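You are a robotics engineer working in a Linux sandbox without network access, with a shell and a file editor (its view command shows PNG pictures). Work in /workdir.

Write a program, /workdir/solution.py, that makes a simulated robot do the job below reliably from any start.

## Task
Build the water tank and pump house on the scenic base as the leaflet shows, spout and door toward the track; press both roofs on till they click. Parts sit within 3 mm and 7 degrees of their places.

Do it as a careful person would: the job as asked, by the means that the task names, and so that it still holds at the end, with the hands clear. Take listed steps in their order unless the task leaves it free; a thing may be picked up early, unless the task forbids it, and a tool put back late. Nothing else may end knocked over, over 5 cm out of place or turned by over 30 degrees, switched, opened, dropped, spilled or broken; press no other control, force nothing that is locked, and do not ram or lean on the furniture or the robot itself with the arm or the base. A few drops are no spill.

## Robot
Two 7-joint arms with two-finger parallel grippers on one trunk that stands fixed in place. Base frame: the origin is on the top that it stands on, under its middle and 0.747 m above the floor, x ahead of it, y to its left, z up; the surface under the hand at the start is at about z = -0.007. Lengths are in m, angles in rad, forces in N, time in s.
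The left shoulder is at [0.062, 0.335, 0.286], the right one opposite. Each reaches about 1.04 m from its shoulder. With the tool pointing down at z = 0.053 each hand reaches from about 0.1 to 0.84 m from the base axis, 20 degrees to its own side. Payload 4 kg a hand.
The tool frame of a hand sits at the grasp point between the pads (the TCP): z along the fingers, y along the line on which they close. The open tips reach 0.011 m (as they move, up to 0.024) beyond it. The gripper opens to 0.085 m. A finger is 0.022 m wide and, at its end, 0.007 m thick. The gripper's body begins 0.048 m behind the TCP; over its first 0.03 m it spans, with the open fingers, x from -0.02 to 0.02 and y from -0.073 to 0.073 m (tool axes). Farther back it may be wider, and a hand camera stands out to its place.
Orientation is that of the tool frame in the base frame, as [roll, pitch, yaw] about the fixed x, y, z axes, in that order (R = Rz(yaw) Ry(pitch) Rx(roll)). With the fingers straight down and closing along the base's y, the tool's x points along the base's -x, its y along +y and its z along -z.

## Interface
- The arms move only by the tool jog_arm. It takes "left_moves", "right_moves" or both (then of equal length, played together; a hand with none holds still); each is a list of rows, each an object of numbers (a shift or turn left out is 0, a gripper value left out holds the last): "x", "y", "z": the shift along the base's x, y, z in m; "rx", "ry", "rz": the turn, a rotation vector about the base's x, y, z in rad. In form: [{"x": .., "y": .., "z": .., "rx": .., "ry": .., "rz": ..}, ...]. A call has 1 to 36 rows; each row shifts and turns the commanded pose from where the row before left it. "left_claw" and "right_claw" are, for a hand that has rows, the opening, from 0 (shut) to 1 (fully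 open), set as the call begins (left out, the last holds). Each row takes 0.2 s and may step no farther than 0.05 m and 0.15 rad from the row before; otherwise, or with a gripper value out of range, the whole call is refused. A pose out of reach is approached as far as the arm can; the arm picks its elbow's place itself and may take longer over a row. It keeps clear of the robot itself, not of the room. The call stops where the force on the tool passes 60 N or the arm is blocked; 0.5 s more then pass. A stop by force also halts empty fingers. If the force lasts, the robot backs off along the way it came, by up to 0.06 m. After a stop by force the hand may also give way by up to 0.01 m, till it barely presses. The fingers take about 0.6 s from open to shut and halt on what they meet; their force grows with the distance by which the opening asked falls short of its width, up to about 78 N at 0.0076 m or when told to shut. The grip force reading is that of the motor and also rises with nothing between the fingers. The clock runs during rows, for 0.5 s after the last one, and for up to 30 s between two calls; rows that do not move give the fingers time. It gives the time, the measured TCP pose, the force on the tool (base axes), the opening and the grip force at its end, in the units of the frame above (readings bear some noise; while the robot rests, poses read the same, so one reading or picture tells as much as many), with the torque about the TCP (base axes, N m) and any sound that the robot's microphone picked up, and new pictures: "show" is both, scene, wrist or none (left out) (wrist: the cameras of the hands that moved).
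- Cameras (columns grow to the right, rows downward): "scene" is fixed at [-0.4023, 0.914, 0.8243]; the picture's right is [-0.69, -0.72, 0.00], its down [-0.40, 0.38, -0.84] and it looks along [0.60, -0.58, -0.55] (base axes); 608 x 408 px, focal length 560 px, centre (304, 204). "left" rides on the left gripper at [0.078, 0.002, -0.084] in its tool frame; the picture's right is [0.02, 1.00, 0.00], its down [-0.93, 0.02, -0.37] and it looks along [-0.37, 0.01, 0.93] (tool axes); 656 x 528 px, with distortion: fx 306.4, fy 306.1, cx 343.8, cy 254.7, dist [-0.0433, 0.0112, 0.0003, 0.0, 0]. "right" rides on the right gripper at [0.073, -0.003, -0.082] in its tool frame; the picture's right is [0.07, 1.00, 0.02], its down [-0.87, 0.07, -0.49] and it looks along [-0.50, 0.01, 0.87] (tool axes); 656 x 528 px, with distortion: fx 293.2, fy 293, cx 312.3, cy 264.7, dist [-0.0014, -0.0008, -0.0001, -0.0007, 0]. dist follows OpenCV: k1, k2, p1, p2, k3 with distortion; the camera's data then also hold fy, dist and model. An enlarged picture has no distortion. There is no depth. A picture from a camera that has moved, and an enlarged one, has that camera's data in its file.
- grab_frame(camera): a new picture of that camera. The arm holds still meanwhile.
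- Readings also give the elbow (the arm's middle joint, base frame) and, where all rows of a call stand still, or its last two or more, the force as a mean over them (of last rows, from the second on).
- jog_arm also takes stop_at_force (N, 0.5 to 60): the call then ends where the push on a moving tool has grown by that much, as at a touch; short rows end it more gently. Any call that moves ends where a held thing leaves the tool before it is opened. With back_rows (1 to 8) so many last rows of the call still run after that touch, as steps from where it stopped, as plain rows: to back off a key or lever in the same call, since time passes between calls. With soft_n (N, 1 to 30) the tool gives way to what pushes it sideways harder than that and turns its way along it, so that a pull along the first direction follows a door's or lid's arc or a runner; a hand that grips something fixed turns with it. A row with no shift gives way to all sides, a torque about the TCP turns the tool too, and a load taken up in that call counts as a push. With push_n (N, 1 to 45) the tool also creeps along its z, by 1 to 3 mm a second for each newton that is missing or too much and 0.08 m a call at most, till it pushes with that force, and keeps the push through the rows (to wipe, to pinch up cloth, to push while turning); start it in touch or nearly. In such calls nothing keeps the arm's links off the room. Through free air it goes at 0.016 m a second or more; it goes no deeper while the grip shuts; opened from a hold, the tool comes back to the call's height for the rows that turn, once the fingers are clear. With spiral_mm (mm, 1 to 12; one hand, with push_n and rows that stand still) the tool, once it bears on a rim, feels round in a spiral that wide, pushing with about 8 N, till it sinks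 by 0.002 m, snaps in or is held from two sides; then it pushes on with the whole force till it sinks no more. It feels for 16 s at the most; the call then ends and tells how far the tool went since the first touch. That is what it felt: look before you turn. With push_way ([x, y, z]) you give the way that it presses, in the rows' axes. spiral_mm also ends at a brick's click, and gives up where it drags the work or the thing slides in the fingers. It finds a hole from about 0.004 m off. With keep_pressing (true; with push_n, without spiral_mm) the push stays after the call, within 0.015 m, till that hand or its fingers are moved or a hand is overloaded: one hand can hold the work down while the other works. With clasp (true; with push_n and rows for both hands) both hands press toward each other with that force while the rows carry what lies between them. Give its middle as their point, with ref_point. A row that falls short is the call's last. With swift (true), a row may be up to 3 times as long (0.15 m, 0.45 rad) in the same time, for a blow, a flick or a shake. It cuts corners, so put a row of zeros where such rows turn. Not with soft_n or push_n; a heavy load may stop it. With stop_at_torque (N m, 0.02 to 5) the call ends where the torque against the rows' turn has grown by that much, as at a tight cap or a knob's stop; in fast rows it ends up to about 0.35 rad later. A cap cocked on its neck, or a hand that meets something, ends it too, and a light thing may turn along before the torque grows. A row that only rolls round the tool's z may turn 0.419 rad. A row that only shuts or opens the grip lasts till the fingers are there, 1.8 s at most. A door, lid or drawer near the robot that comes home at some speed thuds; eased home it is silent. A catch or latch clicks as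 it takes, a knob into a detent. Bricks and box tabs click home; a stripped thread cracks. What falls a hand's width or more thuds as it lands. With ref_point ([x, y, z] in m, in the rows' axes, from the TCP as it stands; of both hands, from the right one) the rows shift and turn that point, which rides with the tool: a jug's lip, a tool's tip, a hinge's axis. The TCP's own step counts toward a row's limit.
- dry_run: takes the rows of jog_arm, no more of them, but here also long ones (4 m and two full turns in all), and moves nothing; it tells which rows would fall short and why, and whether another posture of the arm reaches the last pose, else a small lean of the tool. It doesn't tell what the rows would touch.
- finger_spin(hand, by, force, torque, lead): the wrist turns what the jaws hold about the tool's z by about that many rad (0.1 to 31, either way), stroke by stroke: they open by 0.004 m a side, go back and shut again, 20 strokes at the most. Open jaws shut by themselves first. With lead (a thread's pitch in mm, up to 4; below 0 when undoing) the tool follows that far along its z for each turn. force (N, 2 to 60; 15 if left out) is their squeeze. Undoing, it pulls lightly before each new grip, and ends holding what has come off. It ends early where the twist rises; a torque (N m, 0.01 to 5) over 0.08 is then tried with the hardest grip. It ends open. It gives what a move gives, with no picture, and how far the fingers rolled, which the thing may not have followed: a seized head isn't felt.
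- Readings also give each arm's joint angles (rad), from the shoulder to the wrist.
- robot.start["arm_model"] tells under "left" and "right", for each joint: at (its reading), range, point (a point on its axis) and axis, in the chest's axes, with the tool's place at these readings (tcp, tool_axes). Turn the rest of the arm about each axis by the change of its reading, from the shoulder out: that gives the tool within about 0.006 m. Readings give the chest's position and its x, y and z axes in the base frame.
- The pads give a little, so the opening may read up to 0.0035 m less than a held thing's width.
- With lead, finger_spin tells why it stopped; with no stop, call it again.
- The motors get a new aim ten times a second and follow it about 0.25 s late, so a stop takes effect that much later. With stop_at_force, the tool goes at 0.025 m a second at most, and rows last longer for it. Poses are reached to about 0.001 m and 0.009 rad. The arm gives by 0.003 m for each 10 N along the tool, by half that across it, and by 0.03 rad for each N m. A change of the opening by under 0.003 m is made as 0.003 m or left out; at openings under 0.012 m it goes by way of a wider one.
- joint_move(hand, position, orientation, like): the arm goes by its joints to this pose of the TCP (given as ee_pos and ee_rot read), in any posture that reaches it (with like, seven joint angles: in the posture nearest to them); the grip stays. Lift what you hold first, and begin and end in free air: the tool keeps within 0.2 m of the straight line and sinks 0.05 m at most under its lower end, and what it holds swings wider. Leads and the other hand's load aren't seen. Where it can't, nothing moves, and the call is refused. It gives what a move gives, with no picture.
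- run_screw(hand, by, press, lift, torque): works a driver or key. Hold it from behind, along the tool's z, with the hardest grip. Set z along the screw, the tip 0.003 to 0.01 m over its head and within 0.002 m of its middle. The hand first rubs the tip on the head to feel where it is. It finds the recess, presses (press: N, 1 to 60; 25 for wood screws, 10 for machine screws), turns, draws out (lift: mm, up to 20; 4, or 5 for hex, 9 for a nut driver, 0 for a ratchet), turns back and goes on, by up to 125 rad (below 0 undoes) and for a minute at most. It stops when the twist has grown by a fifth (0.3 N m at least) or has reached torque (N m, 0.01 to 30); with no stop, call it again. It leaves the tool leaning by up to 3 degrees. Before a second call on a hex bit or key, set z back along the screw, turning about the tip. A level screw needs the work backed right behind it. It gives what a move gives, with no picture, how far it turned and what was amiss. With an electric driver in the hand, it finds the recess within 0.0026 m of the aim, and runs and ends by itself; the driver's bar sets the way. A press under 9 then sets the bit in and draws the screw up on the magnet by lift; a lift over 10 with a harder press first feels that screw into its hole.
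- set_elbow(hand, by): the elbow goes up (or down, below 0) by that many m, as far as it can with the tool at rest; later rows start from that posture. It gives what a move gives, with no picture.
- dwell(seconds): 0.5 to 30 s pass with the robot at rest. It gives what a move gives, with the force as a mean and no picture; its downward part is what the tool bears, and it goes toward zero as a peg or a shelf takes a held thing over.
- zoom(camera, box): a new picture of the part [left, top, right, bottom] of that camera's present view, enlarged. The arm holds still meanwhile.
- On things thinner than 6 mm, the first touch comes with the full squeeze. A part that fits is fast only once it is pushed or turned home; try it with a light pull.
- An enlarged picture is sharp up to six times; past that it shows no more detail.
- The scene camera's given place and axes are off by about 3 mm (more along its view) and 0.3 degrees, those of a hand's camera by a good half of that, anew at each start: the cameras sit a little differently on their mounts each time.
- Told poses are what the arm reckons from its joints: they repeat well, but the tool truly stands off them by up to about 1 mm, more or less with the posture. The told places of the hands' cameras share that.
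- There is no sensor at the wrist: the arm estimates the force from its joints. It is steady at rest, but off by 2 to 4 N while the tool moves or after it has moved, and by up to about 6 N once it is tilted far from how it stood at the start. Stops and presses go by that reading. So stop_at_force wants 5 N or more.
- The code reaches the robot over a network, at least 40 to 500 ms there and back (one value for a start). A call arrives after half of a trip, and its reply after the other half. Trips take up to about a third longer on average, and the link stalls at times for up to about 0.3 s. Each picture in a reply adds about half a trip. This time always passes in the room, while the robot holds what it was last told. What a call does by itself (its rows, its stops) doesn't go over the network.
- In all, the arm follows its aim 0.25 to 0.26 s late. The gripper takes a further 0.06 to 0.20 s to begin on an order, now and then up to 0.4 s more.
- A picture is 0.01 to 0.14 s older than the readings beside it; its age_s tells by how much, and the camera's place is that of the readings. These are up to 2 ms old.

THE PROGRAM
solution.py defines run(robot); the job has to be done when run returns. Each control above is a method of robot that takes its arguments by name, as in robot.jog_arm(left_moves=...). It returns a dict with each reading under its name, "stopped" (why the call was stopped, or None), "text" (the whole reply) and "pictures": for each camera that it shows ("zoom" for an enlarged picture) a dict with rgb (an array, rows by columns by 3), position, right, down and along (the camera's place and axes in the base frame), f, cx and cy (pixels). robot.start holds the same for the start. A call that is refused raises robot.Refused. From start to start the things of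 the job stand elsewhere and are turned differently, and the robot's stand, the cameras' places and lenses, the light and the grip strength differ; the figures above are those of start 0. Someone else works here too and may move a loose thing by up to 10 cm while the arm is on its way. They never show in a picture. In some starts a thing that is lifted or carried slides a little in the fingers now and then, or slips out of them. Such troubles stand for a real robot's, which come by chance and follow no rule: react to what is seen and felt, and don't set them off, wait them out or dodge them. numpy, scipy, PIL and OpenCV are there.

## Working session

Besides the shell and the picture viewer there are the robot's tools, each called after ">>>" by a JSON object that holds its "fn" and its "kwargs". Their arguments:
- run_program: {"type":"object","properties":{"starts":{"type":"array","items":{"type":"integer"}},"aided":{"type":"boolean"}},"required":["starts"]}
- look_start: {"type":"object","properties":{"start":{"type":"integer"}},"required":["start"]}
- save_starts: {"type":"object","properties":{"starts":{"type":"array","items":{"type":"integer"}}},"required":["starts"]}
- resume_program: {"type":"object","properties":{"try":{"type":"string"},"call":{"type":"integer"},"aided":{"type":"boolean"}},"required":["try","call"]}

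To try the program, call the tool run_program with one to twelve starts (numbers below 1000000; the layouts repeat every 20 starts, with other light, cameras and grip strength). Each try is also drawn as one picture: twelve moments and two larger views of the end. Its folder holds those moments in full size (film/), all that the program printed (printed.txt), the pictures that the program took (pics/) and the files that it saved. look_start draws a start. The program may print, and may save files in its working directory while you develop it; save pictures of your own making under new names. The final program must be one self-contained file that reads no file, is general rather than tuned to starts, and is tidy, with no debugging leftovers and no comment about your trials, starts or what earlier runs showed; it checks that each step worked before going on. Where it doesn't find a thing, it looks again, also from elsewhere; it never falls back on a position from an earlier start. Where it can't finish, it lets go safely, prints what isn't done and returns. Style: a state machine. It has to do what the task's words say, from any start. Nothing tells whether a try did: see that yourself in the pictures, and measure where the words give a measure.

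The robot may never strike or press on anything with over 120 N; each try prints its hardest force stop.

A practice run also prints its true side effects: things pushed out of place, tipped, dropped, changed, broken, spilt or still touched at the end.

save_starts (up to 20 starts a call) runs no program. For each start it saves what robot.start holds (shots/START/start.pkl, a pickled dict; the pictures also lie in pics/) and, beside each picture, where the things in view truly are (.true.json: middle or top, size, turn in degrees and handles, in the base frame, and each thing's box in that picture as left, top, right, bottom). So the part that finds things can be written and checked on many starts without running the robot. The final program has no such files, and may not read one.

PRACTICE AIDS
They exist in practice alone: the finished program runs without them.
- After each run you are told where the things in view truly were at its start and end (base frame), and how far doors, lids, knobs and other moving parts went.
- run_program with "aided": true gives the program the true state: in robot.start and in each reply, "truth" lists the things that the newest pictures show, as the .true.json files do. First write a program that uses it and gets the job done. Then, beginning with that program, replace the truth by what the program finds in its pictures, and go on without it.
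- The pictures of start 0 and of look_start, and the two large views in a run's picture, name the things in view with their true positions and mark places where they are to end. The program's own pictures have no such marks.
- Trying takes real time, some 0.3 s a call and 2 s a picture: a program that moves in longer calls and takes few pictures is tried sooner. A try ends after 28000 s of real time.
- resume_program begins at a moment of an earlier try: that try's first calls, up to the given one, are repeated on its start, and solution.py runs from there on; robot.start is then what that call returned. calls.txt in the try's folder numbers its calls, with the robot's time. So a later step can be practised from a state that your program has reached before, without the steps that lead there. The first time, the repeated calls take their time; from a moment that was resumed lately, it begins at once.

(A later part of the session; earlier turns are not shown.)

```bash
cd /workdir/dev && cat src/a_geometry.py src/b_kit.py
```

```text
"""Builds the water stop kit: the water tank and the pump house on the scenic base.

Every part has a solid model.  The hand cameras find the parts by colour and outline and fit the
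models to their edges.  A planner picks a grip that is clear at both ends of the way, and each part
is measured in the fingers against the base before it goes into its seat.  `Build` at the end of the
file is the state machine that leads through the leaflet's steps.
"""
import functools
import itertools
from dataclasses import dataclass, field, replace
from enum import Enum, auto

import cv2
import numpy as np
from scipy import ndimage
from scipy.spatial import ConvexHull
from scipy.spatial.transform import Rotation

MM = 1e-3
X, Y, Z = np.eye(3)


# ---------------------------------------------------------------------------------------------
# Poses and solids
# ---------------------------------------------------------------------------------------------

def norm(v):
    return np.linalg.norm(v, axis=-1)


def unit(v):
    return v / np.maximum(norm(v), 1e-12)[..., None]


def pose_of(place=(0, 0, 0), turn=(0, 0, 0)):
    """A 4 x 4 pose from a place and a rotation vector or matrix."""
    pose = np.eye(4)
    turn = np.asarray(turn, float)
    pose[:3, :3] = turn if turn.ndim == 2 else Rotation.from_rotvec(turn).as_matrix()
    pose[:3, 3] = place
    return pose


def spin(axis, angle):
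    return pose_of(turn=axis * angle)


def shifted(pose, by):
    return pose_of(by) @ pose


def inverse(pose):
    return pose_of(-pose[:3, :3].T @ pose[:3, 3], pose[:3, :3].T)


def carry(pose, points):
    return np.asarray(points) @ pose[:3, :3].T + pose[:3, 3]


def turn_between(first, second):
    return Rotation.from_matrix(second[:3, :3] @ first[:3, :3].T).as_rotvec()


def swing(first, second):
    """The least turn that takes one direction to another."""
    return pose_of(turn=Rotation.align_vectors([second], [first])[0].as_matrix())


def span(low, high, step):
    return np.linspace(low, high, max(2, int(np.ceil(abs(high - low) / step - 1e-6)) + 1))


def grid(*axes):
    return np.stack(np.meshgrid(*axes, indexing="ij"), -1).reshape(-1, len(axes))


class Solid:
    """The convex hull of some corners (in mm), all in one paint."""

    def __init__(self, corners, paint=None):
        hull = ConvexHull(np.asarray(corners, float))
        alike = np.abs(hull.equations[:, None] - hull.equations[None]).max(-1) < 1e-4
        first, face = np.unique(alike.argmax(1), return_inverse=True)
        points = hull.points * MM
        self.paint = paint
        self.corners = points[hull.vertices]
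        self.middle = self.corners.mean(0)
        self.radius = norm(self.corners - self.middle).max()
        self.planes = hull.equations[first] * [1, 1, 1, MM]
        self.triangles = points[hull.simplices]
        self.normals = hull.equations[:, :3]
        self.edges = [(*points[np.delete(hull.simplices[i], k)], self.normals[i], self.normals[j])
                      for i, row in enumerate(hull.neighbors) for k, j in enumerate(row)
                      if face[i] < face[j]]


class Shape:
    """A union of solids, with sample points on its edges and on its skin."""

    def __init__(self, solids, edge_step=1.2 * MM, skin_step=1.5 * MM):
        self.solids = solids
        self.planes = np.concatenate([s.planes for s in solids]).astype(np.float32)
        self.firsts = np.cumsum([0] + [len(s.planes) for s in solids[:-1]])
        self.corners = np.concatenate([s.corners for s in solids])
        self.middle = Z * (self.corners.min(0) + self.corners.max(0)) / 2
        self.radius = norm(self.corners - self.middle).max()
        self._sample_edges(edge_step)
        self._sample_skin(skin_step)

    def _sample_edges(self, step):
        rows, paints, lengths = [], [], []
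        for solid in self.solids:
            for start, end, left, right in solid.edges:
                count = int(np.clip(np.ceil(norm(end - start) / step), 1, 60))
                rows += [(start + (end - start) * (k + 0.5) / count, unit(end - start), left, right)
                         for k in range(count)]
                paints += [solid.paint] * count
                lengths += [norm(end - start) / count] * count
        point, way, left, right = np.array(rows).transpose(1, 0, 2)
        out, across = unit(left + right), unit(left - right)
        inside = np.array([self.gaps(point + 0.05 * MM * probe) < 0 for probe in (out, across, -across)])
        same_paint = np.array(paints)[:, None] == np.array([s.paint for s in self.solids])
        exposed = ~(inside & same_paint).any((0, 2)) & ~inside.any(2).all(0)
        self.edge_point, self.edge_way = point[exposed], way[exposed]
        self.edge_left, self.edge_right = left[exposed], right[exposed]
        self.edge_length = np.array(lengths)[exposed]
        self.edge_sharp = (self.edge_left * self.edge_right).sum(1) < np.cos(0.6)

    def _sample_skin(self, step):
        triangles = np.concatenate([s.triangles for s in self.solids])
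        normals = np.concatenate([s.normals for s in self.solids])
        paints = np.array([s.paint for s in self.solids for _ in s.normals], object)
        sides = triangles[:, 1:] - triangles[:, :1]
        area = np.cumsum(norm(np.cross(sides[:, 0], sides[:, 1])) / 2)
        index = np.searchsorted(area, np.arange(step ** 2 / 2, area[-1], step ** 2))
        share = np.outer(np.arange(1, len(index) + 1), [0.7548777, 0.5698403]) % 1
        share = np.where(share.sum(1, keepdims=True) > 1, 1 - share, share)
        point = triangles[index, 0] + np.einsum("nk,nkd->nd", share, sides[index])
        exposed = self.gap(point + 0.1 * MM * normals[index]) > 0
        self.skin_point, self.skin_normal = point[exposed], normals[index][exposed]
        self.skin_paint = paints[index][exposed]
        self.area = exposed.sum() * step ** 2

    def gaps(self, points):
        """How far each point lies outside each solid (a lower bound; negative inside)."""
        heights = self.planes[:, :3] @ points.astype(np.float32).T + self.planes[:, 3:]
        return np.stack([block.max(0) for block in np.split(heights, self.firsts[1:])], 1)

    def gap(self, points):
        return self.gaps(points).min(1)

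    def hides(self, eye, points):
        """Which points cannot be seen from the eye because the shape is in the way."""
        hidden = np.zeros(len(points), bool)
        sights = unit(points - eye)
        for solid in self.solids:
            toward = solid.middle - eye
            maybe = np.flatnonzero((toward @ toward - (sights @ toward) ** 2 < solid.radius ** 2) & ~hidden)
            if not len(maybe):
                continue
            normal, offset = solid.planes[:, :3], solid.planes[:, 3:] + 0.02 * MM
            at_point = normal @ (points[maybe] - 0.15 * MM * sights[maybe]).T + offset
            at_eye = normal @ eye[:, None] + offset
            crossing = at_point / (at_point - at_eye + 1e-15)
            enter, leave = np.where(at_point > 0, crossing, 0).max(0), np.where(at_eye > 0, crossing, 1).min(0)
            hidden[maybe] = (enter < leave) & ~((at_point > 0) & (at_eye > 0)).any(0)
        return hidden


@dataclass(eq=False)
class Body:
    """A shape at a pose."""
    shape: Shape
    pose: np.ndarray
    scale: float = 1.0

    @classmethod
    def placed(cls, shape, placing):
        scale = norm(placing[:3, 0])
        return cls(shape, placing / [scale, scale, scale, 1], scale)

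    @property
    def placing(self):
        return self.pose * [self.scale, self.scale, self.scale, 1]

    def at(self, pose):
        return Body(self.shape, pose, self.scale)

    def outward(self, points):
        return carry(self.pose, np.asarray(points) * self.scale)

    def inward(self, points):
        return carry(inverse(self.pose), points) / self.scale

    @property
    def middle(self):
        return self.outward(self.shape.middle)

    @property
    def corners(self):
        return self.outward(self.shape.corners)

    @property
    def radius(self):
        return self.shape.radius * self.scale

    @property
    def cloud(self):
        return self.outward(np.concatenate([self.shape.edge_point[self.shape.edge_sharp],
                                            self.shape.skin_point[::2]]))

    def spread(self, count):
        """A few points from all over the skin."""
        skin = self.shape.skin_point
        return self.outward(skin[np.linspace(0, len(skin) - 1, count).astype(int)])

    def gap(self, points):
        return self.shape.gap(self.inward(points)) * self.scale

    def hides(self, eye, points):
        return self.shape.hides(self.inward(eye), self.inward(points))


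def box(x, y, z, paint=None):
    """Each of x, y and z is a range, or a width about zero."""
    return Solid(grid(*[side if np.ndim(side) else (-side / 2, side / 2) for side in (x, y, z)]), paint)


def block(x, y, z, paint, foot=0.0, head=0.0, at=(0, 0)):
    """A box with its bottom edges chamfered by `foot` and its top edges by `head`."""
    levels = ((z[0], foot), (z[0] + foot, 0), (z[1] - head, 0), (z[1], head))
    return Solid([(at[0] + i * (x / 2 - cut), at[1] + j * (y / 2 - cut), height)
                  for height, cut in levels for i in (-1, 1) for j in (-1, 1)], paint)


def lathe(profile, paint=None, sides=32, pose=np.eye(4)):
    """A round solid from (radius, height) pairs."""
    angles = np.arange(sides) * 2 * np.pi / sides
    return Solid(carry(pose, [(r * np.cos(a), r * np.sin(a), z) for r, z in profile for a in angles]), paint)


def rod(start, end, radii, paint=None, sides=8):
    way = np.subtract(end, start, dtype=float)
    return lathe(zip(radii, (0, norm(way))), paint, sides, shifted(swing(Z, way), start))


def socket(x, y, wall, z, lead, paint, at=(0, 0)):
    """Four walls, x by y outside, with a lead-in on the inner side at the height z[1]."""
    sunk = z[1] - np.sign(z[1] - z[0]) * lead
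    section = ((0, z[0]), (0, z[1]), (wall - lead, z[1]), (wall, sunk), (wall, z[0]))
    walls = []
    for side in (-1, 1):
        walls.append([(side * (x / 2 - d), end * y / 2, h) for d, h in section for end in (-1, 1)])
        walls.append([(end * (x / 2 - wall), side * (y / 2 - d), h) for d, h in section for end in (-1, 1)])
    return [Solid(np.add(corners, (*at, 0)), paint) for corners in walls]
from src.a_geometry import *  # DEV


# ---------------------------------------------------------------------------------------------
# The kit, in mm at its nominal size.  Each part's z runs up from its foot, its x along the track.
# ---------------------------------------------------------------------------------------------

TOWER, HOUSE = np.array([-62.0, 14.0]), np.array([72.0, 20.0])
CORNERS = grid((-1, 1), (-1, 1))

# How each paint looks: the mean and spread of log(red / green), log(blue / green) and log(brightness).
PAINTS = {
    "black": ((0.05, -0.20, 3.2), (0.15, 0.18, 0.5)),
    "brick": ((0.48, -0.25, 4.0), (0.14, 0.14, 0.6)),
    "ballast": ((0.04, -0.14, 4.4), (0.08, 0.13, 0.6)),
    "concrete": ((0.02, -0.14, 4.8), (0.07, 0.13, 0.7)),
    "deck": ((0.15, -0.25, 4.6), (0.08, 0.14, 0.5)),
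    "door": ((-0.50, -0.58, 3.5), (0.22, 0.22, 0.7)),
    "grass": ((-0.07, -0.80, 4.4), (0.12, 0.28, 0.6)),
    "green": ((-0.29, -0.28, 4.0), (0.09, 0.13, 0.5)),
    "paper": ((0.00, -0.10, 5.0), (0.08, 0.12, 0.5)),
    "peg": ((0.35, -0.45, 3.8), (0.13, 0.18, 0.7)),
    "plug": ((0.06, -0.18, 4.6), (0.08, 0.13, 0.7)),
    "post": ((0.35, -0.42, 3.2), (0.18, 0.22, 0.6)),
    "red": ((0.80, -0.30, 3.6), (0.24, 0.22, 0.8)),
    "slate": ((-0.02, -0.02, 4.1), (0.06, 0.09, 0.5)),
    "timber": ((0.20, -0.30, 3.4), (0.11, 0.16, 0.7)),
    "white": ((0.05, -0.22, 4.9), (0.10, 0.16, 0.6)),
    "wood": ((0.19, -0.36, 4.7), (0.10, 0.16, 0.6)),
    "yellow": ((0.25, -0.80, 4.3), (0.13, 0.24, 0.8)),
    "zinc": ((0.10, -0.30, 4.2), (0.18, 0.30, 0.8)),
}


def tower_site_solids():
    sockets = ((0, 23.8, 23.8), (-22, 14.8, 57.8), (22, 14.8, 57.8), (38.3, 17.8, 18.8))
    return [wall for along, x, y in sockets for wall in socket(x, y, 2.5, (0, 7), 1.2, "concrete", (along, 0))]


def house_site_solids():
    posts = ((4.1, 4.1, 36, 1.2, (24.4, 18.4)), (3.2, 3.2, 30, 1.2, (21, 15)),
             (8.6, 1.8, 36, 0.7, (23.9, 21.3)), (1.8, 8.6, 36, 0.7, (27.3, 17.9)))
    return [block(45.2, 33.2, (0, 6), "concrete", head=1.2), *socket(57.8, 45.8, 2.5, (0, 6), 1.2, "concrete"),
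            *[block(x, y, (0, height), "post", head=cut, at=corner * at)
              for x, y, height, cut, at in posts for corner in CORNERS]]


def base_solids():
    sites = [Solid(solid.corners / MM + (*place, 0), solid.paint)
             for place, solids in ((TOWER, tower_site_solids()), (HOUSE, house_site_solids())) for solid in solids]
    return [box(280, 160, (-20, -0.3)), box(280, (-33, 80), (-0.3, 0), "grass"),
            box(280, (-77, -33), (-0.3, 0.1), "ballast"), box(280, (-80, -77), (-0.3, 0), "grass"), *sites]


def tank_board_solids():
    holders = ((-86, 14.8, 57.8), (-38, 14.8, 57.8), (79, 17.8, 18.8))
    return [box(236, 176, (0, 6), "wood")] + [
        wall for along, x, y in holders for wall in socket(x, y, 2.5, (6, 15), 1.2, "peg", (along, -46))]


def house_board_solids():
    racks = (((-48, -11), (19.5, 4)), ((-48, -62), (19.5, 4)), ((32, -36), (4, 13.5)), ((80, -36), (4, 13.5)))
    return [box(200, 176, (0, 6), "wood")] + [block(4, 4, (6, 22), "peg", head=1, at=middle + corner * apart)
                                              for middle, apart in racks for corner in CORNERS]


def leaflet_solids():
    sheet = [(x, y + back, z) for x in (-210, 210) for y, z in ((-67.5, 0), (67.5, 265)) for back in (0, 3)]
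    return [Solid(sheet, "paper")]


def casing_solids():
    return [block(18.1, 18.1, (0, 51.4), "red", foot=0.8)]


def frame_solids():
    posts = [block(4.7, 4.4, (8, 47), "timber", at=(0, y)) for y in (-23.6, 0, 23.6)]
    return [block(9, 52, (0, 9), "timber", foot=0.8), block(5, 52, (46, 52), "timber", head=0.8), *posts]


def platform_solids():
    return [box(55, 58, (5, 8.4), "timber"), box(54.9, 57.9, (8, 8.45), "deck"),
            *socket(55, 58, 2.4, (5, 0), 1.2, "timber"), *socket(37.5, 37.5, 2.2, (8.4, 12.4), 1.2, "timber")]


def spout_solids():
    return [box(10, (-29.1, -24), (5.2, 11.2), "black"),
            rod((0, -28.8, 8.1), (0, -41.3, 37.2), (2.7, 1.8), "zinc", 12)]


def tank_solids():
    angles = np.linspace(0, 2 * np.pi, 33)
    rim = [Solid([(r * np.cos(a), r * np.sin(a), z) for r in (23.2, 26.2) for z in (38, 48) for a in pair], "red")
           for pair in itertools.pairwise(angles)]
    return [block(32.4, 32.4, (0, 4.6), "timber", foot=0.8), lathe([(26.2, 4.6), (26.2, 38)], "red"), *rim,
            lathe([(23.1, 37), (23.1, 38.2)]), *spout_solids()]


def round_roof_solids():
    return [lathe([(21.2, 0), (22.7, 1.5), (22.7, 6)], "plug"),
            lathe([(28.5, 6), (28.5, 8.6), (6.4, 18.1)], "green"), lathe([(6.4, 18), (6.4, 26.6)], sides=16),
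            lathe([(7, 26.6), (0.3, 30.1)], "green", 16)]


def ladder_solids():
    rails = [block(2.6, 1.4, (8, 100), "white", at=(0, y)) for y in (-5.8, 5.8)]
    rungs = [box(1, 11, (z - 0.5, z + 0.5), "white") for z in np.linspace(13, 99, 22)]
    return [block(12, 13, (0, 9), "concrete", foot=0.8), *rails, *rungs]


def wall_solids(length, windows=(), door=False):
    solids = [block(length, 3, (0, 35.6), "yellow", foot=0.5)]
    for x in windows:
        solids.append(block(11, 4.1, (14.9, 29.9), "white", at=(x, 0)))
        solids += [block(4, 4.35, z, "black", at=(x + side, 0))
                   for side in (-2.4, 2.4) for z in ((16, 22), (22.8, 28.8))]
    if door:
        solids += [box(19, 4.1, (6.6, 31.5), "post"), box(16.6, 4.35, (6.6, 30.3), "door")]
    return solids


def gabled_roof_solids():
    section = [(side * y, z) for y, z in ((22.6, 4.8), (22.6, 6.4), (0, 18.8)) for side in (-1, 1)]
    slopes = [Solid([(x, y, z - down) for x in (-29, 29) for y, z in ((0, 20.5), (eave, 7.4))
                     for down in (0, 1.7)], "slate") for eave in (-24.5, 24.5)]
    return [block(44, 32, (0, 4.8), "plug", foot=1.2), *slopes,
            Solid([(x, y, z) for x in (-28.1, 28.1) for y, z in section], "yellow"),
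            box(13, 13, (12, 20.7), "concrete"), *socket(16.9, 16.9, 2.05, (12, 25.7), 1.2, "concrete")]


def chimney_solids():
    return [block(12, 12, (0, 20.8), "brick", foot=0.8), box(13.1, 13.1, (20.8, 22.8), "concrete"),
            box(6.8, 6.8, (22, 22.95), "black")]


@dataclass
class Pinch:
    """A place where the pads can take a part: between two faces `width` apart along `axis`."""
    axis: np.ndarray
    width: float
    point: tuple
    cost: float = 0.0


@dataclass(eq=False)
class Kind:
    """A sort of thing.  It looks the same after a turn about its z by a full circle over `turns`.

    After one of `mark_turns` it looks the same but for a small `mark`.
    """
    name: str
    solids: list
    turns: int = 1
    pinches: list = ()
    step: float = 1.2 * MM
    mark: "Kind" = None
    mark_turns: list = ()

    def shape(self):
        return Shape(self.solids, self.step, 1.25 * self.step)

    @property
    def symmetries(self):
        return [spin(Z, 2 * np.pi * k / self.turns) for k in range(self.turns)]


def pinches_along(axis, width, heights, cost=0.0):
    return [Pinch(axis, width, (0, 0, z), cost + 0.3 * k) for k, z in enumerate(heights)]


def wall_kind(name, length, **trim):
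    pinches = (pinches_along(Y, 4.2, (31, 18, 9)) + pinches_along(X, length, (30, 18, 6), 2)
               + pinches_along(Z, 35.6, (17.8,), 2))
    return Kind(name, wall_solids(length, **trim), 2, pinches)


BASE = Kind("scenic base", base_solids(), step=2 * MM)
TOWER_SITE, HOUSE_SITE = Kind("tank footings", tower_site_solids()), Kind("house footings", house_site_solids())
BOARDS = (Kind("tank parts board", tank_board_solids(), step=2 * MM),
          Kind("house parts board", house_board_solids(), step=2 * MM))
LEAFLET = Kind("leaflet", leaflet_solids(), step=8 * MM)
CASING = Kind("pipe casing", casing_solids(), 4, pinches_along(X, 18, (43, 26, 9)),
              mark=Kind("top rib", [box(18.3, 18.3, (47.1, 47.4), "red")]),
              mark_turns=[pose_of(), pose_of(51.4 * MM * Z, np.pi * X)])
FRAME = Kind("timber frame", frame_solids(), 2,
             pinches_along(Y, 52, (45, 26, 5)) + pinches_along(X, 5, (51,), 0.6)
             + [Pinch(X, 5, (0, 21, 48), 1), Pinch(X, 9, (0, 0, 4), 1), Pinch(Z, 52, (0, 0, 26), 1)])
PLATFORM = Kind("tank platform", platform_solids(), 2,
                pinches_along(X, 55, (8.5, 4)) + pinches_along(Y, 58, (8.5, 4)))
TANK = Kind("water tank", tank_solids(), 1,
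            [pinch for angle in np.radians((0, 20, -20, 40, -40, 60, -60))
             for pinch in pinches_along(carry(spin(Z, angle), X), 52, (36, 24, 14), 0.2 * abs(angle))],
            mark=Kind("spout", spout_solids()), mark_turns=[spin(Z, angle) for angle in span(-np.pi, np.pi, 0.01)])
ROUND_ROOF = Kind("round roof", round_roof_solids(), 16,
                  pinches_along(X, 13.8, (26.5,)) + pinches_along(X, 57, (7.3,), 2))
LADDER = Kind("ladder", ladder_solids(), 2,
              pinches_along(Y, 13, (92, 50, 20)) + pinches_along(X, 2.6, (92, 50), 0.5))
DOOR_WALL = wall_kind("door wall", 44, door=True)
BACK_WALL = wall_kind("two-window wall", 44, windows=(-11, 11))
END_WALL = wall_kind("end wall", 32, windows=(0,))
GABLED_ROOF = Kind("gabled roof", gabled_roof_solids(), 2,
                   [Pinch(Y, 16.9, (0, 0, 24.5)), Pinch(X, 16.9, (0, 0, 25.5), 0.5),
                    Pinch(X, 58, (0, 0, 13), 2), Pinch(Y, 49, (0, 0, 6.5), 3)])
CHIMNEY = Kind("chimney", chimney_solids(), 4, pinches_along(X, 13, (18, 11, 5)), 0.8 * MM)
```

```bash
cd /workdir/dev && cat src/g_plan.py src/z_debug.py build.py rv.py ed.py mock.py
```

```text
from src.f_scene import *  # DEV


# ---------------------------------------------------------------------------------------------
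# Planning grips, viewpoints and ways.  Costs count like millimetres of clearance given up.
# ---------------------------------------------------------------------------------------------

ROOMY, TIGHTEST = 4 * MM, 0.3 * MM
TAKING_GAPS = ((6 * MM, 0.0), (4 * MM, 0.3), (2.5 * MM, 0.6))
LEAVING_GAPS = ((2.5 * MM, 0.0),)


@dataclass
class Grip:
    """The tool's pose in a part's frame, with the fingers shut to `width` and opened to `opening`."""
    tool: np.ndarray
    width: float
    cost: float
    opening: float = FULL_OPENING


@dataclass
class Plan:
    """An arm takes a part; with a `meeting` pose it holds the part there for the other arm."""
    arm: Arm
    grip: Grip
    cost: float
    meeting: np.ndarray = None


@functools.cache
def grips_on(kind, scale):
    grips = []
    depths, offsets = ((7, 0), (4, 0.8), (1.5, 2.5)), ((0, 0), (5, 1), (-5, 1))
    for pinch, side, angle in itertools.product(kind.pinches, (1, -1), np.radians(range(0, 360, 15))):
        across, width = side * pinch.axis, pinch.width * MM * scale
        ahead = carry(spin(across, angle), X if across[2] else -Z)
        middle = pose_of(np.multiply(pinch.point, MM * scale), np.c_[np.cross(across, ahead), across, ahead])
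        grips += [Grip(middle @ pose_of((offset * MM, 0, depth * MM - fingertip(width))), width,
                       pinch.cost + shallow + aside)
                  for depth, shallow in depths for offset, aside in offsets]
    return grips


def lean_cost(upward):
    """The cost of a hand's lean, from the upward part of the tool's z."""
    lean = np.arccos(np.clip(-upward, -1, 1))
    return 2 * lean + 2 * lean ** 2


class Station:
    """A part at a place where an arm is to take it or to leave it."""

    def __init__(self, arm, kind, body, obstacles, gaps, in_air=False):
        self.arm, self.kind, self.body, self.obstacles, self.gaps = arm, kind, body, obstacles, gaps
        self.in_air = in_air
        self.itself = Obstacles([body], -1.0)
        self.grips = grips_on(kind, body.scale)
        self.turns = np.array(kind.symmetries)
        upward = np.array([grip.tool[:3, 2] for grip in self.grips]) @ (body.pose @ self.turns)[:, 2, :3].T
        self.least_costs = self.lean_cost(upward.min(1))

    def lean_cost(self, upward):
        return 0.1 * lean_cost(upward) if self.in_air else np.where(upward < -0.45, lean_cost(upward), np.inf)

    def adapt(self, grip):
        """The cheapest of a grip's symmetric twins, with an opening and its cost here; None if none will do."""
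        best = None
        for cost, k in sorted((self.effort(grip, turn), k) for k, turn in enumerate(self.turns)):
            for gap, narrow in self.gaps:
                if cost + narrow < (best.cost if best else np.inf):
                    twin = Grip(self.turns[k] @ grip.tool, grip.width, cost + narrow, grip.width + 2 * gap)
                    twin.cost += self.crowding(twin)
                    if twin.cost < (best.cost if best else np.inf):
                        best = twin
        return best

    def effort(self, grip, turn):
        tool = self.body.pose @ turn @ grip.tool
        cost = float(self.lean_cost(tool[2, 2]))
        for pose in (shifted(tool, 0.05 * Z), tool @ pose_of(-STANDOFF * Z), tool):
            if cost == np.inf or (joints := self.arm.posture(pose)) is None:
                return np.inf
        return cost + 0.04 * joints[6] ** 2 + 5 * max(0, abs(joints[6]) - 2.5)

    def crowding(self, grip):
        tool, gap = self.body.pose @ grip.tool, ROOMY
        backs = [-tool[:3, 2] * back * MM for back in (0, 15, 35)]
        ups = [] if self.in_air or tool[2, 2] < -0.99 else [Z * up * MM for up in (10, 25)]
        hands = [hand_at(shifted(tool, by), grip.opening) for by in backs + ups]
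        for hand in (hand_at(tool, grip.width), *hands):
            if (gap := self.obstacles.clearance(hand, gap)) < TIGHTEST:
                return np.inf
        if self.itself.clearance(hands[0], ROOMY) < 1.2 * MM:
            return np.inf
        eye = (tool @ self.arm.mount)[:3, 3]
        return ((ROOMY - gap) / MM) ** 2 / 2 + 0.5 * self.obstacles.hidden_share(eye, self.body.spread(12))

    def choices(self, count):
        """The cheapest few grips that will do."""
        order = np.argsort(self.least_costs + [grip.cost for grip in self.grips])
        adapted = (replace(twin, cost=twin.cost + self.grips[k].cost) for k in order
                   if self.least_costs[k] < np.inf and (twin := self.adapt(self.grips[k])))
        return list(itertools.islice(adapted, count))


def plan_direct(source, seat, ceiling=20.0):
    """The cheapest grip with which one arm both takes and seats a part."""
    best, bounds = None, source.least_costs + seat.least_costs + [grip.cost for grip in source.grips]
    for k in np.argsort(bounds):
        if bounds[k] >= ceiling:
            break
        grip = source.grips[k]
        if (leaving := seat.adapt(grip)) and (taking := source.adapt(grip)):
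            cost = grip.cost + taking.cost + leaving.cost
            if cost < ceiling:
                best, ceiling = Plan(source.arm, taking, cost), cost - 0.3
    return best


def plan_handover(source, seat):
    """A grip for one arm, and a pose in which it leaves room for a grip with which the other seats the part."""
    givers = source.choices(40)
    takers = [replace(grip, tool=turn @ grip.tool) for grip in seat.choices(40 * bool(givers))
              for turn in seat.turns[::max(1, len(seat.turns) // 4)]]
    pairs = []
    for giver in givers:
        hand = Obstacles([hand_at(giver.tool, giver.opening, fine=True)], -1.0)
        for taker in takers:
            gap = hand.clearance(hand_at(taker.tool, taker.width + 8 * MM), 2 * ROOMY)
            if gap > 2 * MM:
                pairs.append((giver.cost + taker.cost + (2 * ROOMY - gap) / MM, giver, taker))
    for cost, giver, taker in sorted(pairs, key=lambda pair: pair[0])[:40]:
        meeting = meeting_pose(source.body, ((source.arm, giver), (seat.arm, taker)), source.obstacles)
        if meeting is not None:
            return Plan(source.arm, giver, cost, meeting)
    return None


def meeting_pose(body, holds, obstacles):
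    """A pose of a part in the air in which two arms, each from its own side, can hold it with ease."""
    def ease(pose):
        tools = [(arm, pose @ grip.tool) for arm, grip in holds]
        return sum(-arm.side * tool[1, 2] - 0.5 * tool[2, 2] for arm, tool in tools)

    poses = [pose_of(MEETING_PLACE - turn @ body.shape.middle, turn)
             for turn in Rotation.random(600, random_state=RANDOM).as_matrix()]
    for pose in sorted(poses, key=ease, reverse=True)[:100]:
        hands = [(arm, pose @ grip.tool @ pose_of(-back * Z)) for arm, grip in holds for back in (0, 2 * STANDOFF)]
        if (all(arm.posture(tool, spare=0.15) is not None for arm, tool in hands)
                and all(obstacles.clearance(hand_at(tool, FULL_OPENING), 0.02) >= 0.02 for _, tool in hands)):
            return pose
    return None


def viewpoints(arm, points, distance, elevations, obstacles, eyes, sweep):
    """Tool poses for looking at some points, the best first: a free sight from elsewhere than other eyes.

    The arm looks from its own side, or from up to `sweep` rad round from there.
    """
    target, rated = points.mean(0), []
    bearings = np.arange(RANDOM.uniform(0, 0.25) - sweep, sweep, 0.25) + arm.side * np.pi / 2
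    for bearing, elevation in grid(bearings, elevations):
        for farther, aside in itertools.product((0, 0.05, 0.1), (0.25, -0.15)):
            pose = arm.viewpoint(target, bearing, elevation, distance + farther, aside)
            joints = arm.posture(pose)
            if joints is not None and obstacles.clearance(hand_at(pose, FULL_OPENING), 0.035) >= 0.035:
                eye = (pose @ arm.mount)[:3, 3]
                apart = min([abs(np.sin(bearing - np.arctan2(*(other - target)[1::-1]))) for other in eyes], default=0)
                across = max(0, 0.15 - arm.side * carry(pose, -HAND * Z)[1])
                effort = 0.05 * norm(joints - arm.joints) + 2 * across + 2 * farther - 0.3 * aside
                rated.append((effort + 2 * obstacles.hidden_share(eye, points) - 2 * apart, pose))
                break
    return [pose for _, pose in sorted(rated, key=lambda entry: entry[0])]


def find_way(arm, goal, obstacles, load=None):
    """Poses to swing through from over the arm's pose to over the goal, no higher than need be; or None."""
    start, room = arm.pose, 15 * MM
    movers = [hand_at(start, arm.opening)] + [load] * bool(load)

    def clear(first, last):
        postures = np.linspace(first, last, 3 + int(np.abs(last - first) @ [20, 20, 15, 15, 10, 10, 4]))
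        motions = (arm.pose_at(joints) @ inverse(start) for joints in RANDOM.permutation(postures))
        return all(obstacles.clearance(body.at(motion @ body.pose), room) >= room
                   for motion in motions for body in movers)

    places = RANDOM.uniform((0.3, 0.15, 0.2), (0.5, 0.45, 0.36), (12, 3)) * [1, arm.side, 1]
    detours = [[shifted(spin(Z, RANDOM.uniform(1.5, 4.8)) @ DOWN, place)] for place in places]
    for detour in [[]] + detours:
        for level in np.arange(min(start[2, 3], goal[2, 3]), 0.42, 0.05 if detour else 0.015):
            first, last = [shifted(pose, Z * max(0, level - pose[2, 3])) for pose in (start, goal)]
            way = [first, *detour, last]
            postures = [arm.joints if level <= start[2, 3] else arm.posture(first), *map(arm.posture, way[1:])]
            if all(joints is not None for joints in postures) and all(map(clear, postures, postures[1:])):
                return way
    return None
from src.h_build import *  # DEV
import pickle, os, time, base64, traceback
np.set_printoptions(precision=1, suppress=True, linewidth=200)
CFG = {}
#CFG#
ALLK = {k.name: k for k in [BASE, LEAFLET, *BOARDS] + [s.kind for s in SITES + STEPS]}
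TN = {'water tank parts board': 'tank parts board', 'pump house parts board': 'house parts board', 'water stop leaflet': 'leaflet', 'round green roof': 'round roof',
      'grey gabled roof': 'gabled roof', 'red pipe casing': 'pipe casing', 'white model ladder': 'ladder', 'brick chimney': 'chimney'}
class G: calls = 0; truth = {}; pics = {}; npic = 0; n = 0; f = None; t0 = time.time(); line = ''; t = 0
def wr(s):
    if G.f: G.f.write(s + '\n'); G.f.flush()
def note(s): wr('  # ' + s); G.line += ' | ' + s
def kname(b): return next((n for n, k in ALLK.items() if k.shape is b.shape), None)
def pack(b): return b and (kname(b), b.pose, b.scale)
def unpack(p): return p and Body(ALLK[p[0]].shape, p[1], p[2])
def centre(b): return b.outward((b.shape.corners.min(0) + b.shape.corners.max(0)) / 2)
def vs_truth(kind, b):
    ts = G.truth.get(kind.name)
    if not ts: return ''
    t = min(ts, key=lambda t: norm(t['centre'] - centre(b))); p = 360 / kind.turns
    y = np.degrees(np.arctan2(b.pose[1, 0], b.pose[0, 0])) - t['yaw']
    return 'err %s yaw %.1f tilt %.0f/%d' % ((centre(b) - t['centre']) / MM, (y + p / 2) % p - p / 2, np.degrees(np.arccos(min(1, b.pose[2, 2]))), t['tilt'])
def log(tag, kind, sightings, views, guesses=None, leeway=None, others=()):
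    if not G.f: return
    G.n += 1; g = np.reshape(guesses, (-1, 4, 4)); b = sightings[0].body if sightings else None
    vs = [dict(pic=v.rgb_no, pose=v.pose, focal=v.focal, centre=v.centre, screens=[(s.pose, round(2000 * abs(s.shape.solids[1].corners[:, 1]).min())) for s in v.screens if not kname(s)], masks=[pack(s) for s in v.screens if kname(s)]) for v in map(numbered, views)]
    pickle.dump(dict(tag=tag, kind=kind.name, found=[(pack(s.body), s.quality) for s in sightings], views=vs, guesses=g if len(g) < 100 else None,
                     leeway=leeway and vars(leeway), others=[pack(o) for o in others], truth=G.truth), open(f'm/{G.n}.pkl', 'wb'))
    moved = '' if len(g) > 1 or not b else 'moved %s %s' % ((b.middle - carry(g[0], b.shape.middle)) / MM, np.degrees(turn_between(Body.placed(b.shape, g[0]).pose, b.pose)))
    wr(f"  m{G.n} {tag} {kind.name} g{len(g)} p{vs[0]['pic']}+{len(vs)} q={' '.join('%.2f' % s.quality for s in sightings)} {moved} {vs_truth(kind, b) if b else ''}")
def numbered(v): v.rgb_no = G.pics[v.rgb[::50, ::50].tobytes()]; return v
def log_state(b, state):
    wr(f'{state.name} call {G.calls} t={G.t:.0f} real={time.time() - G.t0:.0f} {b.steps[0].kind.name if b.steps else ""}')
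    S = b.scene
    snap = dict(state=state.name, steps=len(b.steps), worker=b.arms.index(b.worker), part=b.part and S.things.index(b.part), grip=b.grip and vars(b.grip),
                chosen=b.chosen and (b.arms.index(b.chosen.arm), vars(b.chosen.grip), b.chosen.cost, b.chosen.meeting), scale=S.scale, table=S.table,
                things=[(pack(t.body), t.last_seen, t.seated_by and STEPS.index(t.seated_by) + 1) for t in S.things],
                arms=[(a.mount_error, a.mount, {k: v for k, v in a.reply.items() if k not in ('pictures', 'truth')}) for a in b.arms])
    if G.f: pickle.dump(snap, open(f's/{G.calls}_{state.name}.pkl', 'wb'))
    if state is State.CHOOSE and len(STEPS) - len(b.steps) >= CFG.get('stop', 99): raise KeyboardInterrupt
    if time.time() - G.t0 > CFG.get('limit', 3000) or (state is State.RECOVER and b.setbacks >= CFG.get('setbacks', 99)): raise KeyboardInterrupt
    if 'hook' in CFG: CFG['hook'](b, state)
def restore(b, z):
    S = b.scene; S.scale, S.table = z['scale'], z['table']; b.steps = b.steps[len(STEPS) - z['steps']:]; b.worker = b.arms[z['worker']]
    for t, (p, l, s) in zip(S.things, z['things']): t.body, t.last_seen, t.seated_by = unpack(p), l, s and STEPS[s - 1]
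    b.part = None if z['part'] is None else S.things[z['part']]; b.grip = z['grip'] and Grip(**z['grip'])
    c = z['chosen']; b.chosen = c and Plan(b.arms[c[0]], Grip(**c[1]), c[2], c[3])
    for a, e in zip(b.arms, z['arms']): a.mount_error = e[0]
    return State[z['state']]
def log_plan(b):
    p = b.chosen; g = p.grip; s = b.scene.scale; tip = carry(g.tool, fingertip(g.width) * Z) / MM / s
    note('%s c%.1f w%.0f+%.0f z%.0f o%.0f t%.0f%s' % (p.arm.name[0], p.cost, g.width / MM / s, (g.opening - g.width) / MM, tip[2], norm(tip[:2]), np.degrees(np.arccos(np.clip(-g.tool[2, 2], -1, 1))), '' if p.meeting is None else ' HANDOVER'))
def log_check(b, sighting, shift, turn):
    note(f'check q{sighting.quality:.2f} {shift / MM} {np.degrees(norm(turn)):.1f}')
    if CFG.get('verbose'): print(b.part.kind.name + G.line)
    wr('SUM ' + b.part.kind.name + G.line); G.line = ''
class Spy:
    def __init__(s, r): s.r = r; s.Refused = r.Refused; s.start = r.start
    def __getattr__(s, name):
        def call(**k):
            try: r = getattr(s.r, name)(**k)
            except s.Refused as e: wr(f'    REFUSED {name} {e}'); G.calls += 1; raise
            G.calls += 1; new = {}
            for t in r.get('truth') or []: new.setdefault(TN.get(t['name'], t['name']), []).append(t)
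            G.truth = {**G.truth, **new}
            if name == 'zoom':
                G.npic += 1; rgb = r['pictures']['zoom']['rgb']; G.pics[rgb[::50, ::50].tobytes()] = G.npic
            elif name in ('jog_arm', 'joint_move'):
                h = k.get('hand') or ('left' if 'left_moves' in k else 'right'); G.t = r['t']
                d = np.array([[row[a] for a in 'xyz'] for row in k.get(h + '_moves', [dict(x=0, y=0, z=0)])]).sum(0) / MM
                extra = {a: v for a, v in r.items() if not a.startswith(('left', 'right', 'chest')) and a not in ('t', 'text', 'pictures', 'truth', 'stopped')}
                opts = ' '.join(f'{a}={v:.2f}' for a, v in k.items() if isinstance(v, float))
                wr(f"    {G.calls} {name[:3]} {h[0]} {d if d.any() else ''} {opts} -> {np.array(r[h + '_ee_pos']) / MM} F{np.array(r[h + '_force'])} w{r[h + '_width'] / MM:.1f} g{r[h + '_grasp_force']:.0f} {' '.join(l for l in r['text'].splitlines() if 'sound' in l or 'heard' in l)} {(r['stopped'] or '')[8:110]} {extra or ''}")
                if r['stopped'] or 'push_n' in k or extra: open('texts.txt', 'a').write(f"--- {G.calls}\n{r['text']}\n")
            return r
        return call
def run(robot):
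    G.f = open('log.txt', 'w'); os.makedirs('m', exist_ok=True); os.makedirs('s', exist_ok=True); G.calls = CFG.get('call', 0); G.t0 = time.time()
    b = Build(Spy(robot))
    try: b.run(restore(b, pickle.loads(base64.b64decode(CFG['snap']))) if 'snap' in CFG else State.PREPARE)
    except KeyboardInterrupt: print('debug stop', G.line)
    print('real %.0f s, cpu %.0f s, %d calls, %d pictures' % (time.time() - G.t0, time.process_time(), G.calls, G.npic))
"""build.py [final] [key=value ...] [snap=runs/X/s/N_STATE.pkl] [hook=file.py]: concatenate src to ../solution.py. '# DEV' lines are always dropped, '# LOG' lines are dropped in final."""
import sys,glob,re,base64,os
args=sys.argv[1:]; final='final' in args
files=sorted(glob.glob('src/[a-y]_*.py'))+([] if final else ['src/z_debug.py'])
out=''
for f in files:
    t=''.join(l for l in open(f) if not l.rstrip().endswith('# DEV') and not(final and l.rstrip().endswith('# LOG')))
    out+=t.strip('\n')+'\n\n\n'
cfg=''
for k,v in (a.split('=',1) for a in args if '=' in a):
    if k=='snap': cfg+=f"CFG['snap']={base64.b64encode(open(v,'rb').read())!r};CFG['call']={os.path.basename(v).split('_')[0]}\n"
    elif k=='hook': cfg+=open(v).read()+"\nCFG['hook']=hook\n"
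    else: cfg+=f"CFG[{k!r}]={v}\n"
out=out.replace('#CFG#\n',cfg)
open('../solution.py','w').write(out.rstrip()+'\n'); compile(out,'s','exec'); print(out.count('\n'),'lines')
if not final: open('sol.py','w').write(out)
"""Helpers to revisit measurements of a run.  rv.py RUN m1 m2 ... draws them (mN:k for view k; pN for a raw picture)."""
import sys,pickle,glob,time,functools
import sol; from sol import *
np.set_printoptions(precision=2,suppress=True,linewidth=200)
def rundir(r): return r if '/' in str(r) else sorted(glob.glob(f'/workdir/runs/*{r}*' if '_' not in str(r) else f'/workdir/runs/*{r}'))[-1]
@functools.cache
def pics(r): return sorted(glob.glob(rundir(r)+'/pics/*zoom.png'),key=lambda f:int(f.split('/')[-1].split('_')[0]))
def pic(r,n): return cv2.imread(pics(r)[n-1])[...,::-1].copy()
def M(r,n):
    d=pickle.load(open(f'{rundir(r)}/m/{n}.pkl','rb'))
    d['views']=[View(pic(r,v['pic']),v['pose'],v['focal'],v['centre'],[hand_at(p,w*MM,False) for p,w in v['screens']]+[unpack(s) for s in v.get('masks',[])]) for v in d['views']]
    d['found']=[Sighting(unpack(b),q) for b,q in d['found']];d['others']=[unpack(o) for o in d['others']];d['kind']=ALLK[d['kind']];d['leeway']=d['leeway'] and Leeway(**d['leeway'])
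    return type('M',(),d)
def paint(v,bodies=(),others=(),gam=.7):
    im=(255*(v.rgb[...,::-1]/255.)**gam).astype('u1').copy()
    for b in bodies:
        i,rim=outline(b,v.eye); w=b.outward(b.shape.edge_point[i]); s=v.sees(w,(b,*others))
        for p in v.project(w[s]): cv2.circle(im,tuple(int(round(a*16)) for a in p),12,(255,0,255),-1,cv2.LINE_AA,4)
    return im[::-1,::-1].copy()
def sheet(ims,n=3,k=.7):
    ims=[cv2.resize(i,(int(656*k),int(528*k)),interpolation=cv2.INTER_AREA) for i in ims];n=min(n,len(ims));ims+=[0*ims[0]]*(-len(ims)%n)
    cv2.imwrite('/tmp/o.png',np.vstack([np.hstack(ims[i:i+n]) for i in range(0,len(ims),n)]))
if __name__=='__main__':
    r=sys.argv[1];ims=[];k=.7;n=3
    for a in sys.argv[2:]:
        if a[0]=='k': k=float(a[1:])
        elif a[0]=='n': n=int(a[1:])
        elif a[0]=='r': r=a[1:]
        elif a[0]=='p': ims.append(paint(View(pic(r,int(a[1:])),None,0,0)))
        else:
            m=M(r,a[1:].split(':')[0]);vs=[m.views[int(j)] for j in a.split(':')[1:]] or m.views
            ims+=[paint(v,[s.body for s in m.found[:1]],m.others) for v in vs]
    sheet(ims,n,k)
def sub(p,a,b):
    import glob
    p=glob.glob(f'/workdir/dev/src/{p}_*.py')[0] if len(p)==1 else p
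    t=open(p).read(); assert t.count(a)==1,(p,t.count(a),a); open(p,'w').write(t.replace(a,b))
def between(p,a,b,new):
    """replace from the start of a up to (not including) b"""
    import glob
    p=glob.glob(f'/workdir/dev/src/{p}_*.py')[0] if len(p)==1 else p
    t=open(p).read(); assert t.count(a)==1,(p,t.count(a),a); i=t.index(a); j=t.index(b,i+len(a)) if b else len(t); open(p,'w').write(t[:i]+new+t[j:])
"""Logic test: fake vision and a robot that goes where it is told."""
import sys,pickle,json,glob,os,numpy as np
import sol; from sol import *
SC=json.load(open('scales.json'))
def truth_bodies(st):
    T={}
    for f in glob.glob(f'/workdir/shots/{st}/pics/*.true.json'):
        for t in json.load(open(f))['things']: T[t['name'],tuple(t['centre'])]=t
    out=[]
    for t in T.values():
        k=ALLK[TN.get(t['name'],t['name'])];s=1 if k is LEAFLET else SC[st];P=spin(Z,np.radians(t['yaw']))
        P[:3,3]=t['centre']-P[:3,:3]@(k.shape.corners.min(0)+k.shape.corners.max(0))/2*s;out.append((k,Body(k.shape,P,s)))
    return out
class R:
    class Refused(Exception):pass
    def __init__(s,st): s.start=pickle.load(open(f'/workdir/shots/{st}/start.pkl','rb')); s.s={k:v for k,v in s.start.items() if k not in('pictures','arm_model')}
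    def dwell(s,seconds): return dict(s.s)
    def grab_frame(s,camera): return {'pictures':s.start['pictures']}
    def zoom(s,camera,box):
        a=s.b.arms[camera=='right'];C=a.pose@a.mount
        return {'pictures':{'zoom':dict(s.start['pictures'][camera],position=C[:3,3],right=C[:3,0],down=C[:3,1],along=C[:3,2])}}
    def joint_move(s,hand,position,orientation,like): s.s.update({hand+'_ee_pos':position,hand+'_ee_rot':orientation,hand+'_joint angles':like});return dict(s.s)
    def jog_arm(s,**k):
        h='left' if 'left_moves' in k else 'right';a=s.b.arms[h=='right'];P=a.pose
        for r in k[h+'_moves']: P=pose_of(P[:3,3]+[r['x'],r['y'],r['z']],pose_of(turn=[r['rx'],r['ry'],r['rz']])[:3,:3]@P[:3,:3])
        s.s[h+'_ee_pos']=P[:3,3];s.s[h+'_ee_rot']=Rotation.from_matrix(P[:3,:3]).as_euler('xyz')
        if a.posture(P) is not None: s.s[h+'_joint angles']=a.posture(P)
        else:
            j=next((j for j in(a.posture(P@spin(Z,q)) for q in(.7,-.7)) if j is not None),None)
            if j is None: print('jog to no posture',P[:3,3]*1e3)
            else: s.s[h+'_joint angles']=j
        if h+'_claw' in k:
            w=k[h+'_claw']*.085;fr=sys._getframe(4)
            if fr.f_code.co_name=='grasp' and w<fr.f_locals['grip'].width: w=fr.f_locals['grip'].width
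            s.s[h+'_width']=w
        return dict(s.s,text='click' if 'push_n' in k else '')
def mock(st,alter=None):
    tb=truth_bodies(st);r=R(st);b=r.b=Build(Spy(r))
    if alter: alter(tb)
    def seek(self,thing,*a):
        for e in tb:
            if e[0] is thing.kind: tb.remove(e);return Sighting(e[1],.8)
        return Sighting(None,0)
    Scene.seek=Scene.seek_on_base=seek;Scene.seek_leaflet=lambda s,v:seek(s,s.leaflet);Scene.examine=lambda self,p,body,v:Sighting(body,.8)
    sol.search=lambda kind,g,*a,**k:[Sighting(Body.placed(kind.shape,g[0]),.8)]
    b.run()
if __name__=='__main__':
    os.makedirs('/tmp/mock/m',exist_ok=True);os.makedirs('/tmp/mock/s',exist_ok=True);os.chdir('/tmp/mock');G.f=open('log.txt','w')
    for st in map(int,sys.argv[1:]): t=time.time();mock(st);print(st,'%.0fs'%(time.time()-t),G.calls,G.npic)
```

View /workdir/start0/pics/000_scene.png

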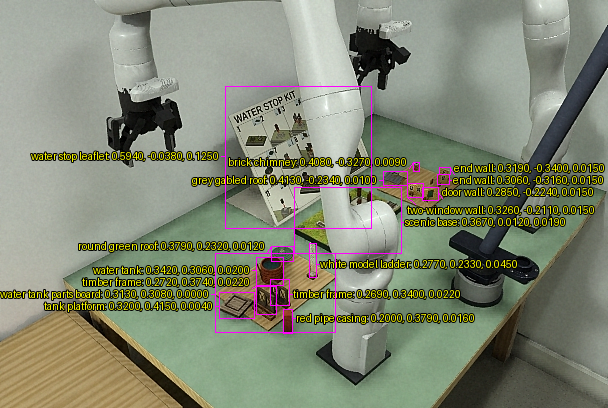

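```bash
cd /workdir && ls runs runs/009_start1 && grep -n "PRESS" -A12 runs/009_start1/log.txt | cut -c1-220 && cat runs/009_start1/texts.txt | head -80 | cut -c1-400
```

```text
runs:
002_start1
003_start0
004_start0
005_start6
006_start22
006_start34
007_start22
007_start30
007_start34
007_start45
008_start1
009_start1
009_start2

runs/009_start1:
calls.txt
film
film.png
log.txt
m
pics
printed.txt
s
solution.py
texts.txt
346:PRESS call 293 t=572 real=551 round roof
347-    294 jog l  push_n=15.00 -> [384.4  74.  154. ] F[ 0.  -1.5 12.8] w13.2 g33 heard: snap  {'heard': 'snap'}
348-  # press 15.0 -0.1
349-    295 jog l  push_n=25.00 -> [385.6  73.4 150.7] F[-1.3  0.3 24.2] w13.2 g32   
350-  # press 25.0 -3.4
351-    296 jog l  push_n=35.00 -> [385.7  72.2 150.3] F[-1.5 -0.7 33.8] w13.2 g32   
352-  # press 35.0 -3.8
353-    297 jog l  push_n=45.00 -> [386.2  71.3 149.8] F[-3.7 -1.1 44.5] w13.2 g32   
354-  # press 45.0 -4.3
355-RELEASE call 297 t=583 real=570 round roof
356-    298 jog l  left_claw=0.22 -> [385.6  71.5 150.7] F[ 1.5  0.5 -1.1] w18.8 g0   
357-    299 jog l [-0.5  0.5 45. ]  -> [383.   76.1 174.1] F[ 1.2 -1.9  0.5] w18.8 g0   
358-CHECK call 299 t=587 real=575 round roof
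--- 294
t: 574.3
left_ee_pos: [0.3844, 0.074, 0.154]
left_ee_rot: [3.14, -0.005, -0.857]
left_force: [0.0, -1.5, 12.8]
left_mean force: [-0.7, -1.63, 13.6]
left_moment: [0.39, 0.32, 0.12]
left_width: 0.0132
left_grasp_force: 32.8
left_joint angles: [0.644, 0.428, -0.024, 1.855, 0.009, 0.855, 0.183]
left_elbow: [0.2029, 0.2299, 0.669]
right_ee_pos: [0.3681, -0.0733, 0.2572]
right_ee_rot: [-3.136, 0.962, -1.791]
right_force: [1.2, 0.4, -0.3]
right_mean force: [1.26, 0.42, -0.5]
right_moment: [0.1, 0.15, -0.16]
right_width: 0.0851
right_grasp_force: 0.0
right_joint angles: [0.024, 0.195, -0.01, 2.375, -1.405, 0.93, -0.705]
right_elbow: [0.1422, -0.3328, 0.699]
left joints allow a turn about the tool's z of: [4.014, -4.363]
chest position: [0.0, 0.0002, 0.2858]
chest axes: [[1.0, 0.0, 0.0001], [0.0, 1.0, 0.0], [-0.0001, 0.0, 1.0]]
heard: snap
--- 295
t: 577.1
left_ee_pos: [0.3856, 0.0734, 0.1507]
left_ee_rot: [3.14, -0.009, -0.857]
left_force: [-1.3, 0.3, 24.2]
left_mean force: [-1.32, 0.43, 22.51]
left_moment: [0.1, 0.33, 0.27]
left_width: 0.0132
left_grasp_force: 31.9
left_joint angles: [0.642, 0.433, -0.026, 1.861, 0.009, 0.84, 0.185]
left_elbow: [0.2043, 0.2289, 0.6682]
right_ee_pos: [0.3681, -0.0733, 0.2572]
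right_ee_rot: [-3.136, 0.962, -1.791]
right_force: [1.3, 0.4, -0.5]
right_mean force: [1.26, 0.41, -0.48]
right_moment: [0.12, 0.13, -0.15]
right_width: 0.0851
right_grasp_force: 0.1
right_joint angles: [0.026, 0.195, -0.01, 2.375, -1.405, 0.93, -0.705]
right_elbow: [0.1422, -0.3328, 0.699]
left joints allow a turn about the tool's z of: [4.014, -4.363]
chest position: [-0.0001, 0.0002, 0.2858]
chest axes: [[1.0, 0.0, 0.0003], [0.0, 1.0, 0.0001], [-0.0003, -0.0001, 1.0]]
--- 296
t: 579.8
left_ee_pos: [0.3857, 0.0722, 0.1503]
left_ee_rot: [3.14, -0.016, -0.857]
left_force: [-1.5, -0.7, 33.8]
left_mean force: [-2.74, -0.02, 33.81]
left_moment: [0.24, 0.39, 0.09]
left_width: 0.0132
left_grasp_force: 32.5
left_joint angles: [0.642, 0.431, -0.028, 1.864, 0.009, 0.831, 0.185]
left_elbow: [0.2043, 0.2289, 0.6682]
right_ee_pos: [0.3681, -0.0733, 0.2573]
right_ee_rot: [-3.136, 0.962, -1.791]
right_force: [1.4, 0.5, -0.6]
right_mean force: [1.26, 0.45, -0.49]
right_moment: [0.1, 0.15, -0.13]
right_width: 0.0851
right_grasp_force: 0.1
right_joint angles: [0.024, 0.195, -0.01, 2.375, -1.405, 0.93, -0.705]
right_elbow: [0.1422, -0.3328, 0.699]
left joints allow a turn about the tool's z of: [4.014, -4.363]
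chest position: [-0.0001, 0.0002, 0.2858]
chest axes: [[1.0, 0.0, 0.0004], [0.0, 1.0, 0.0001], [-0.0004, -0.0001, 1.0]]
--- 297
t: 582.6
left_ee_pos: [0.3862, 0.0713, 0.1498]
left_ee_rot: [-3.141, -0.016, -0.859]
left_force: [-3.7, -1.1, 44.5]
left_mean force: [-3.62, -0.43, 43.88]
left_moment: [0.26, 0.46, 0.09]
left_width: 0.0132
left_grasp_force: 32.4
left_joint angles: [0.644, 0.433, -0.028, 1.864, 0.012, 0.829, 0.182]
```

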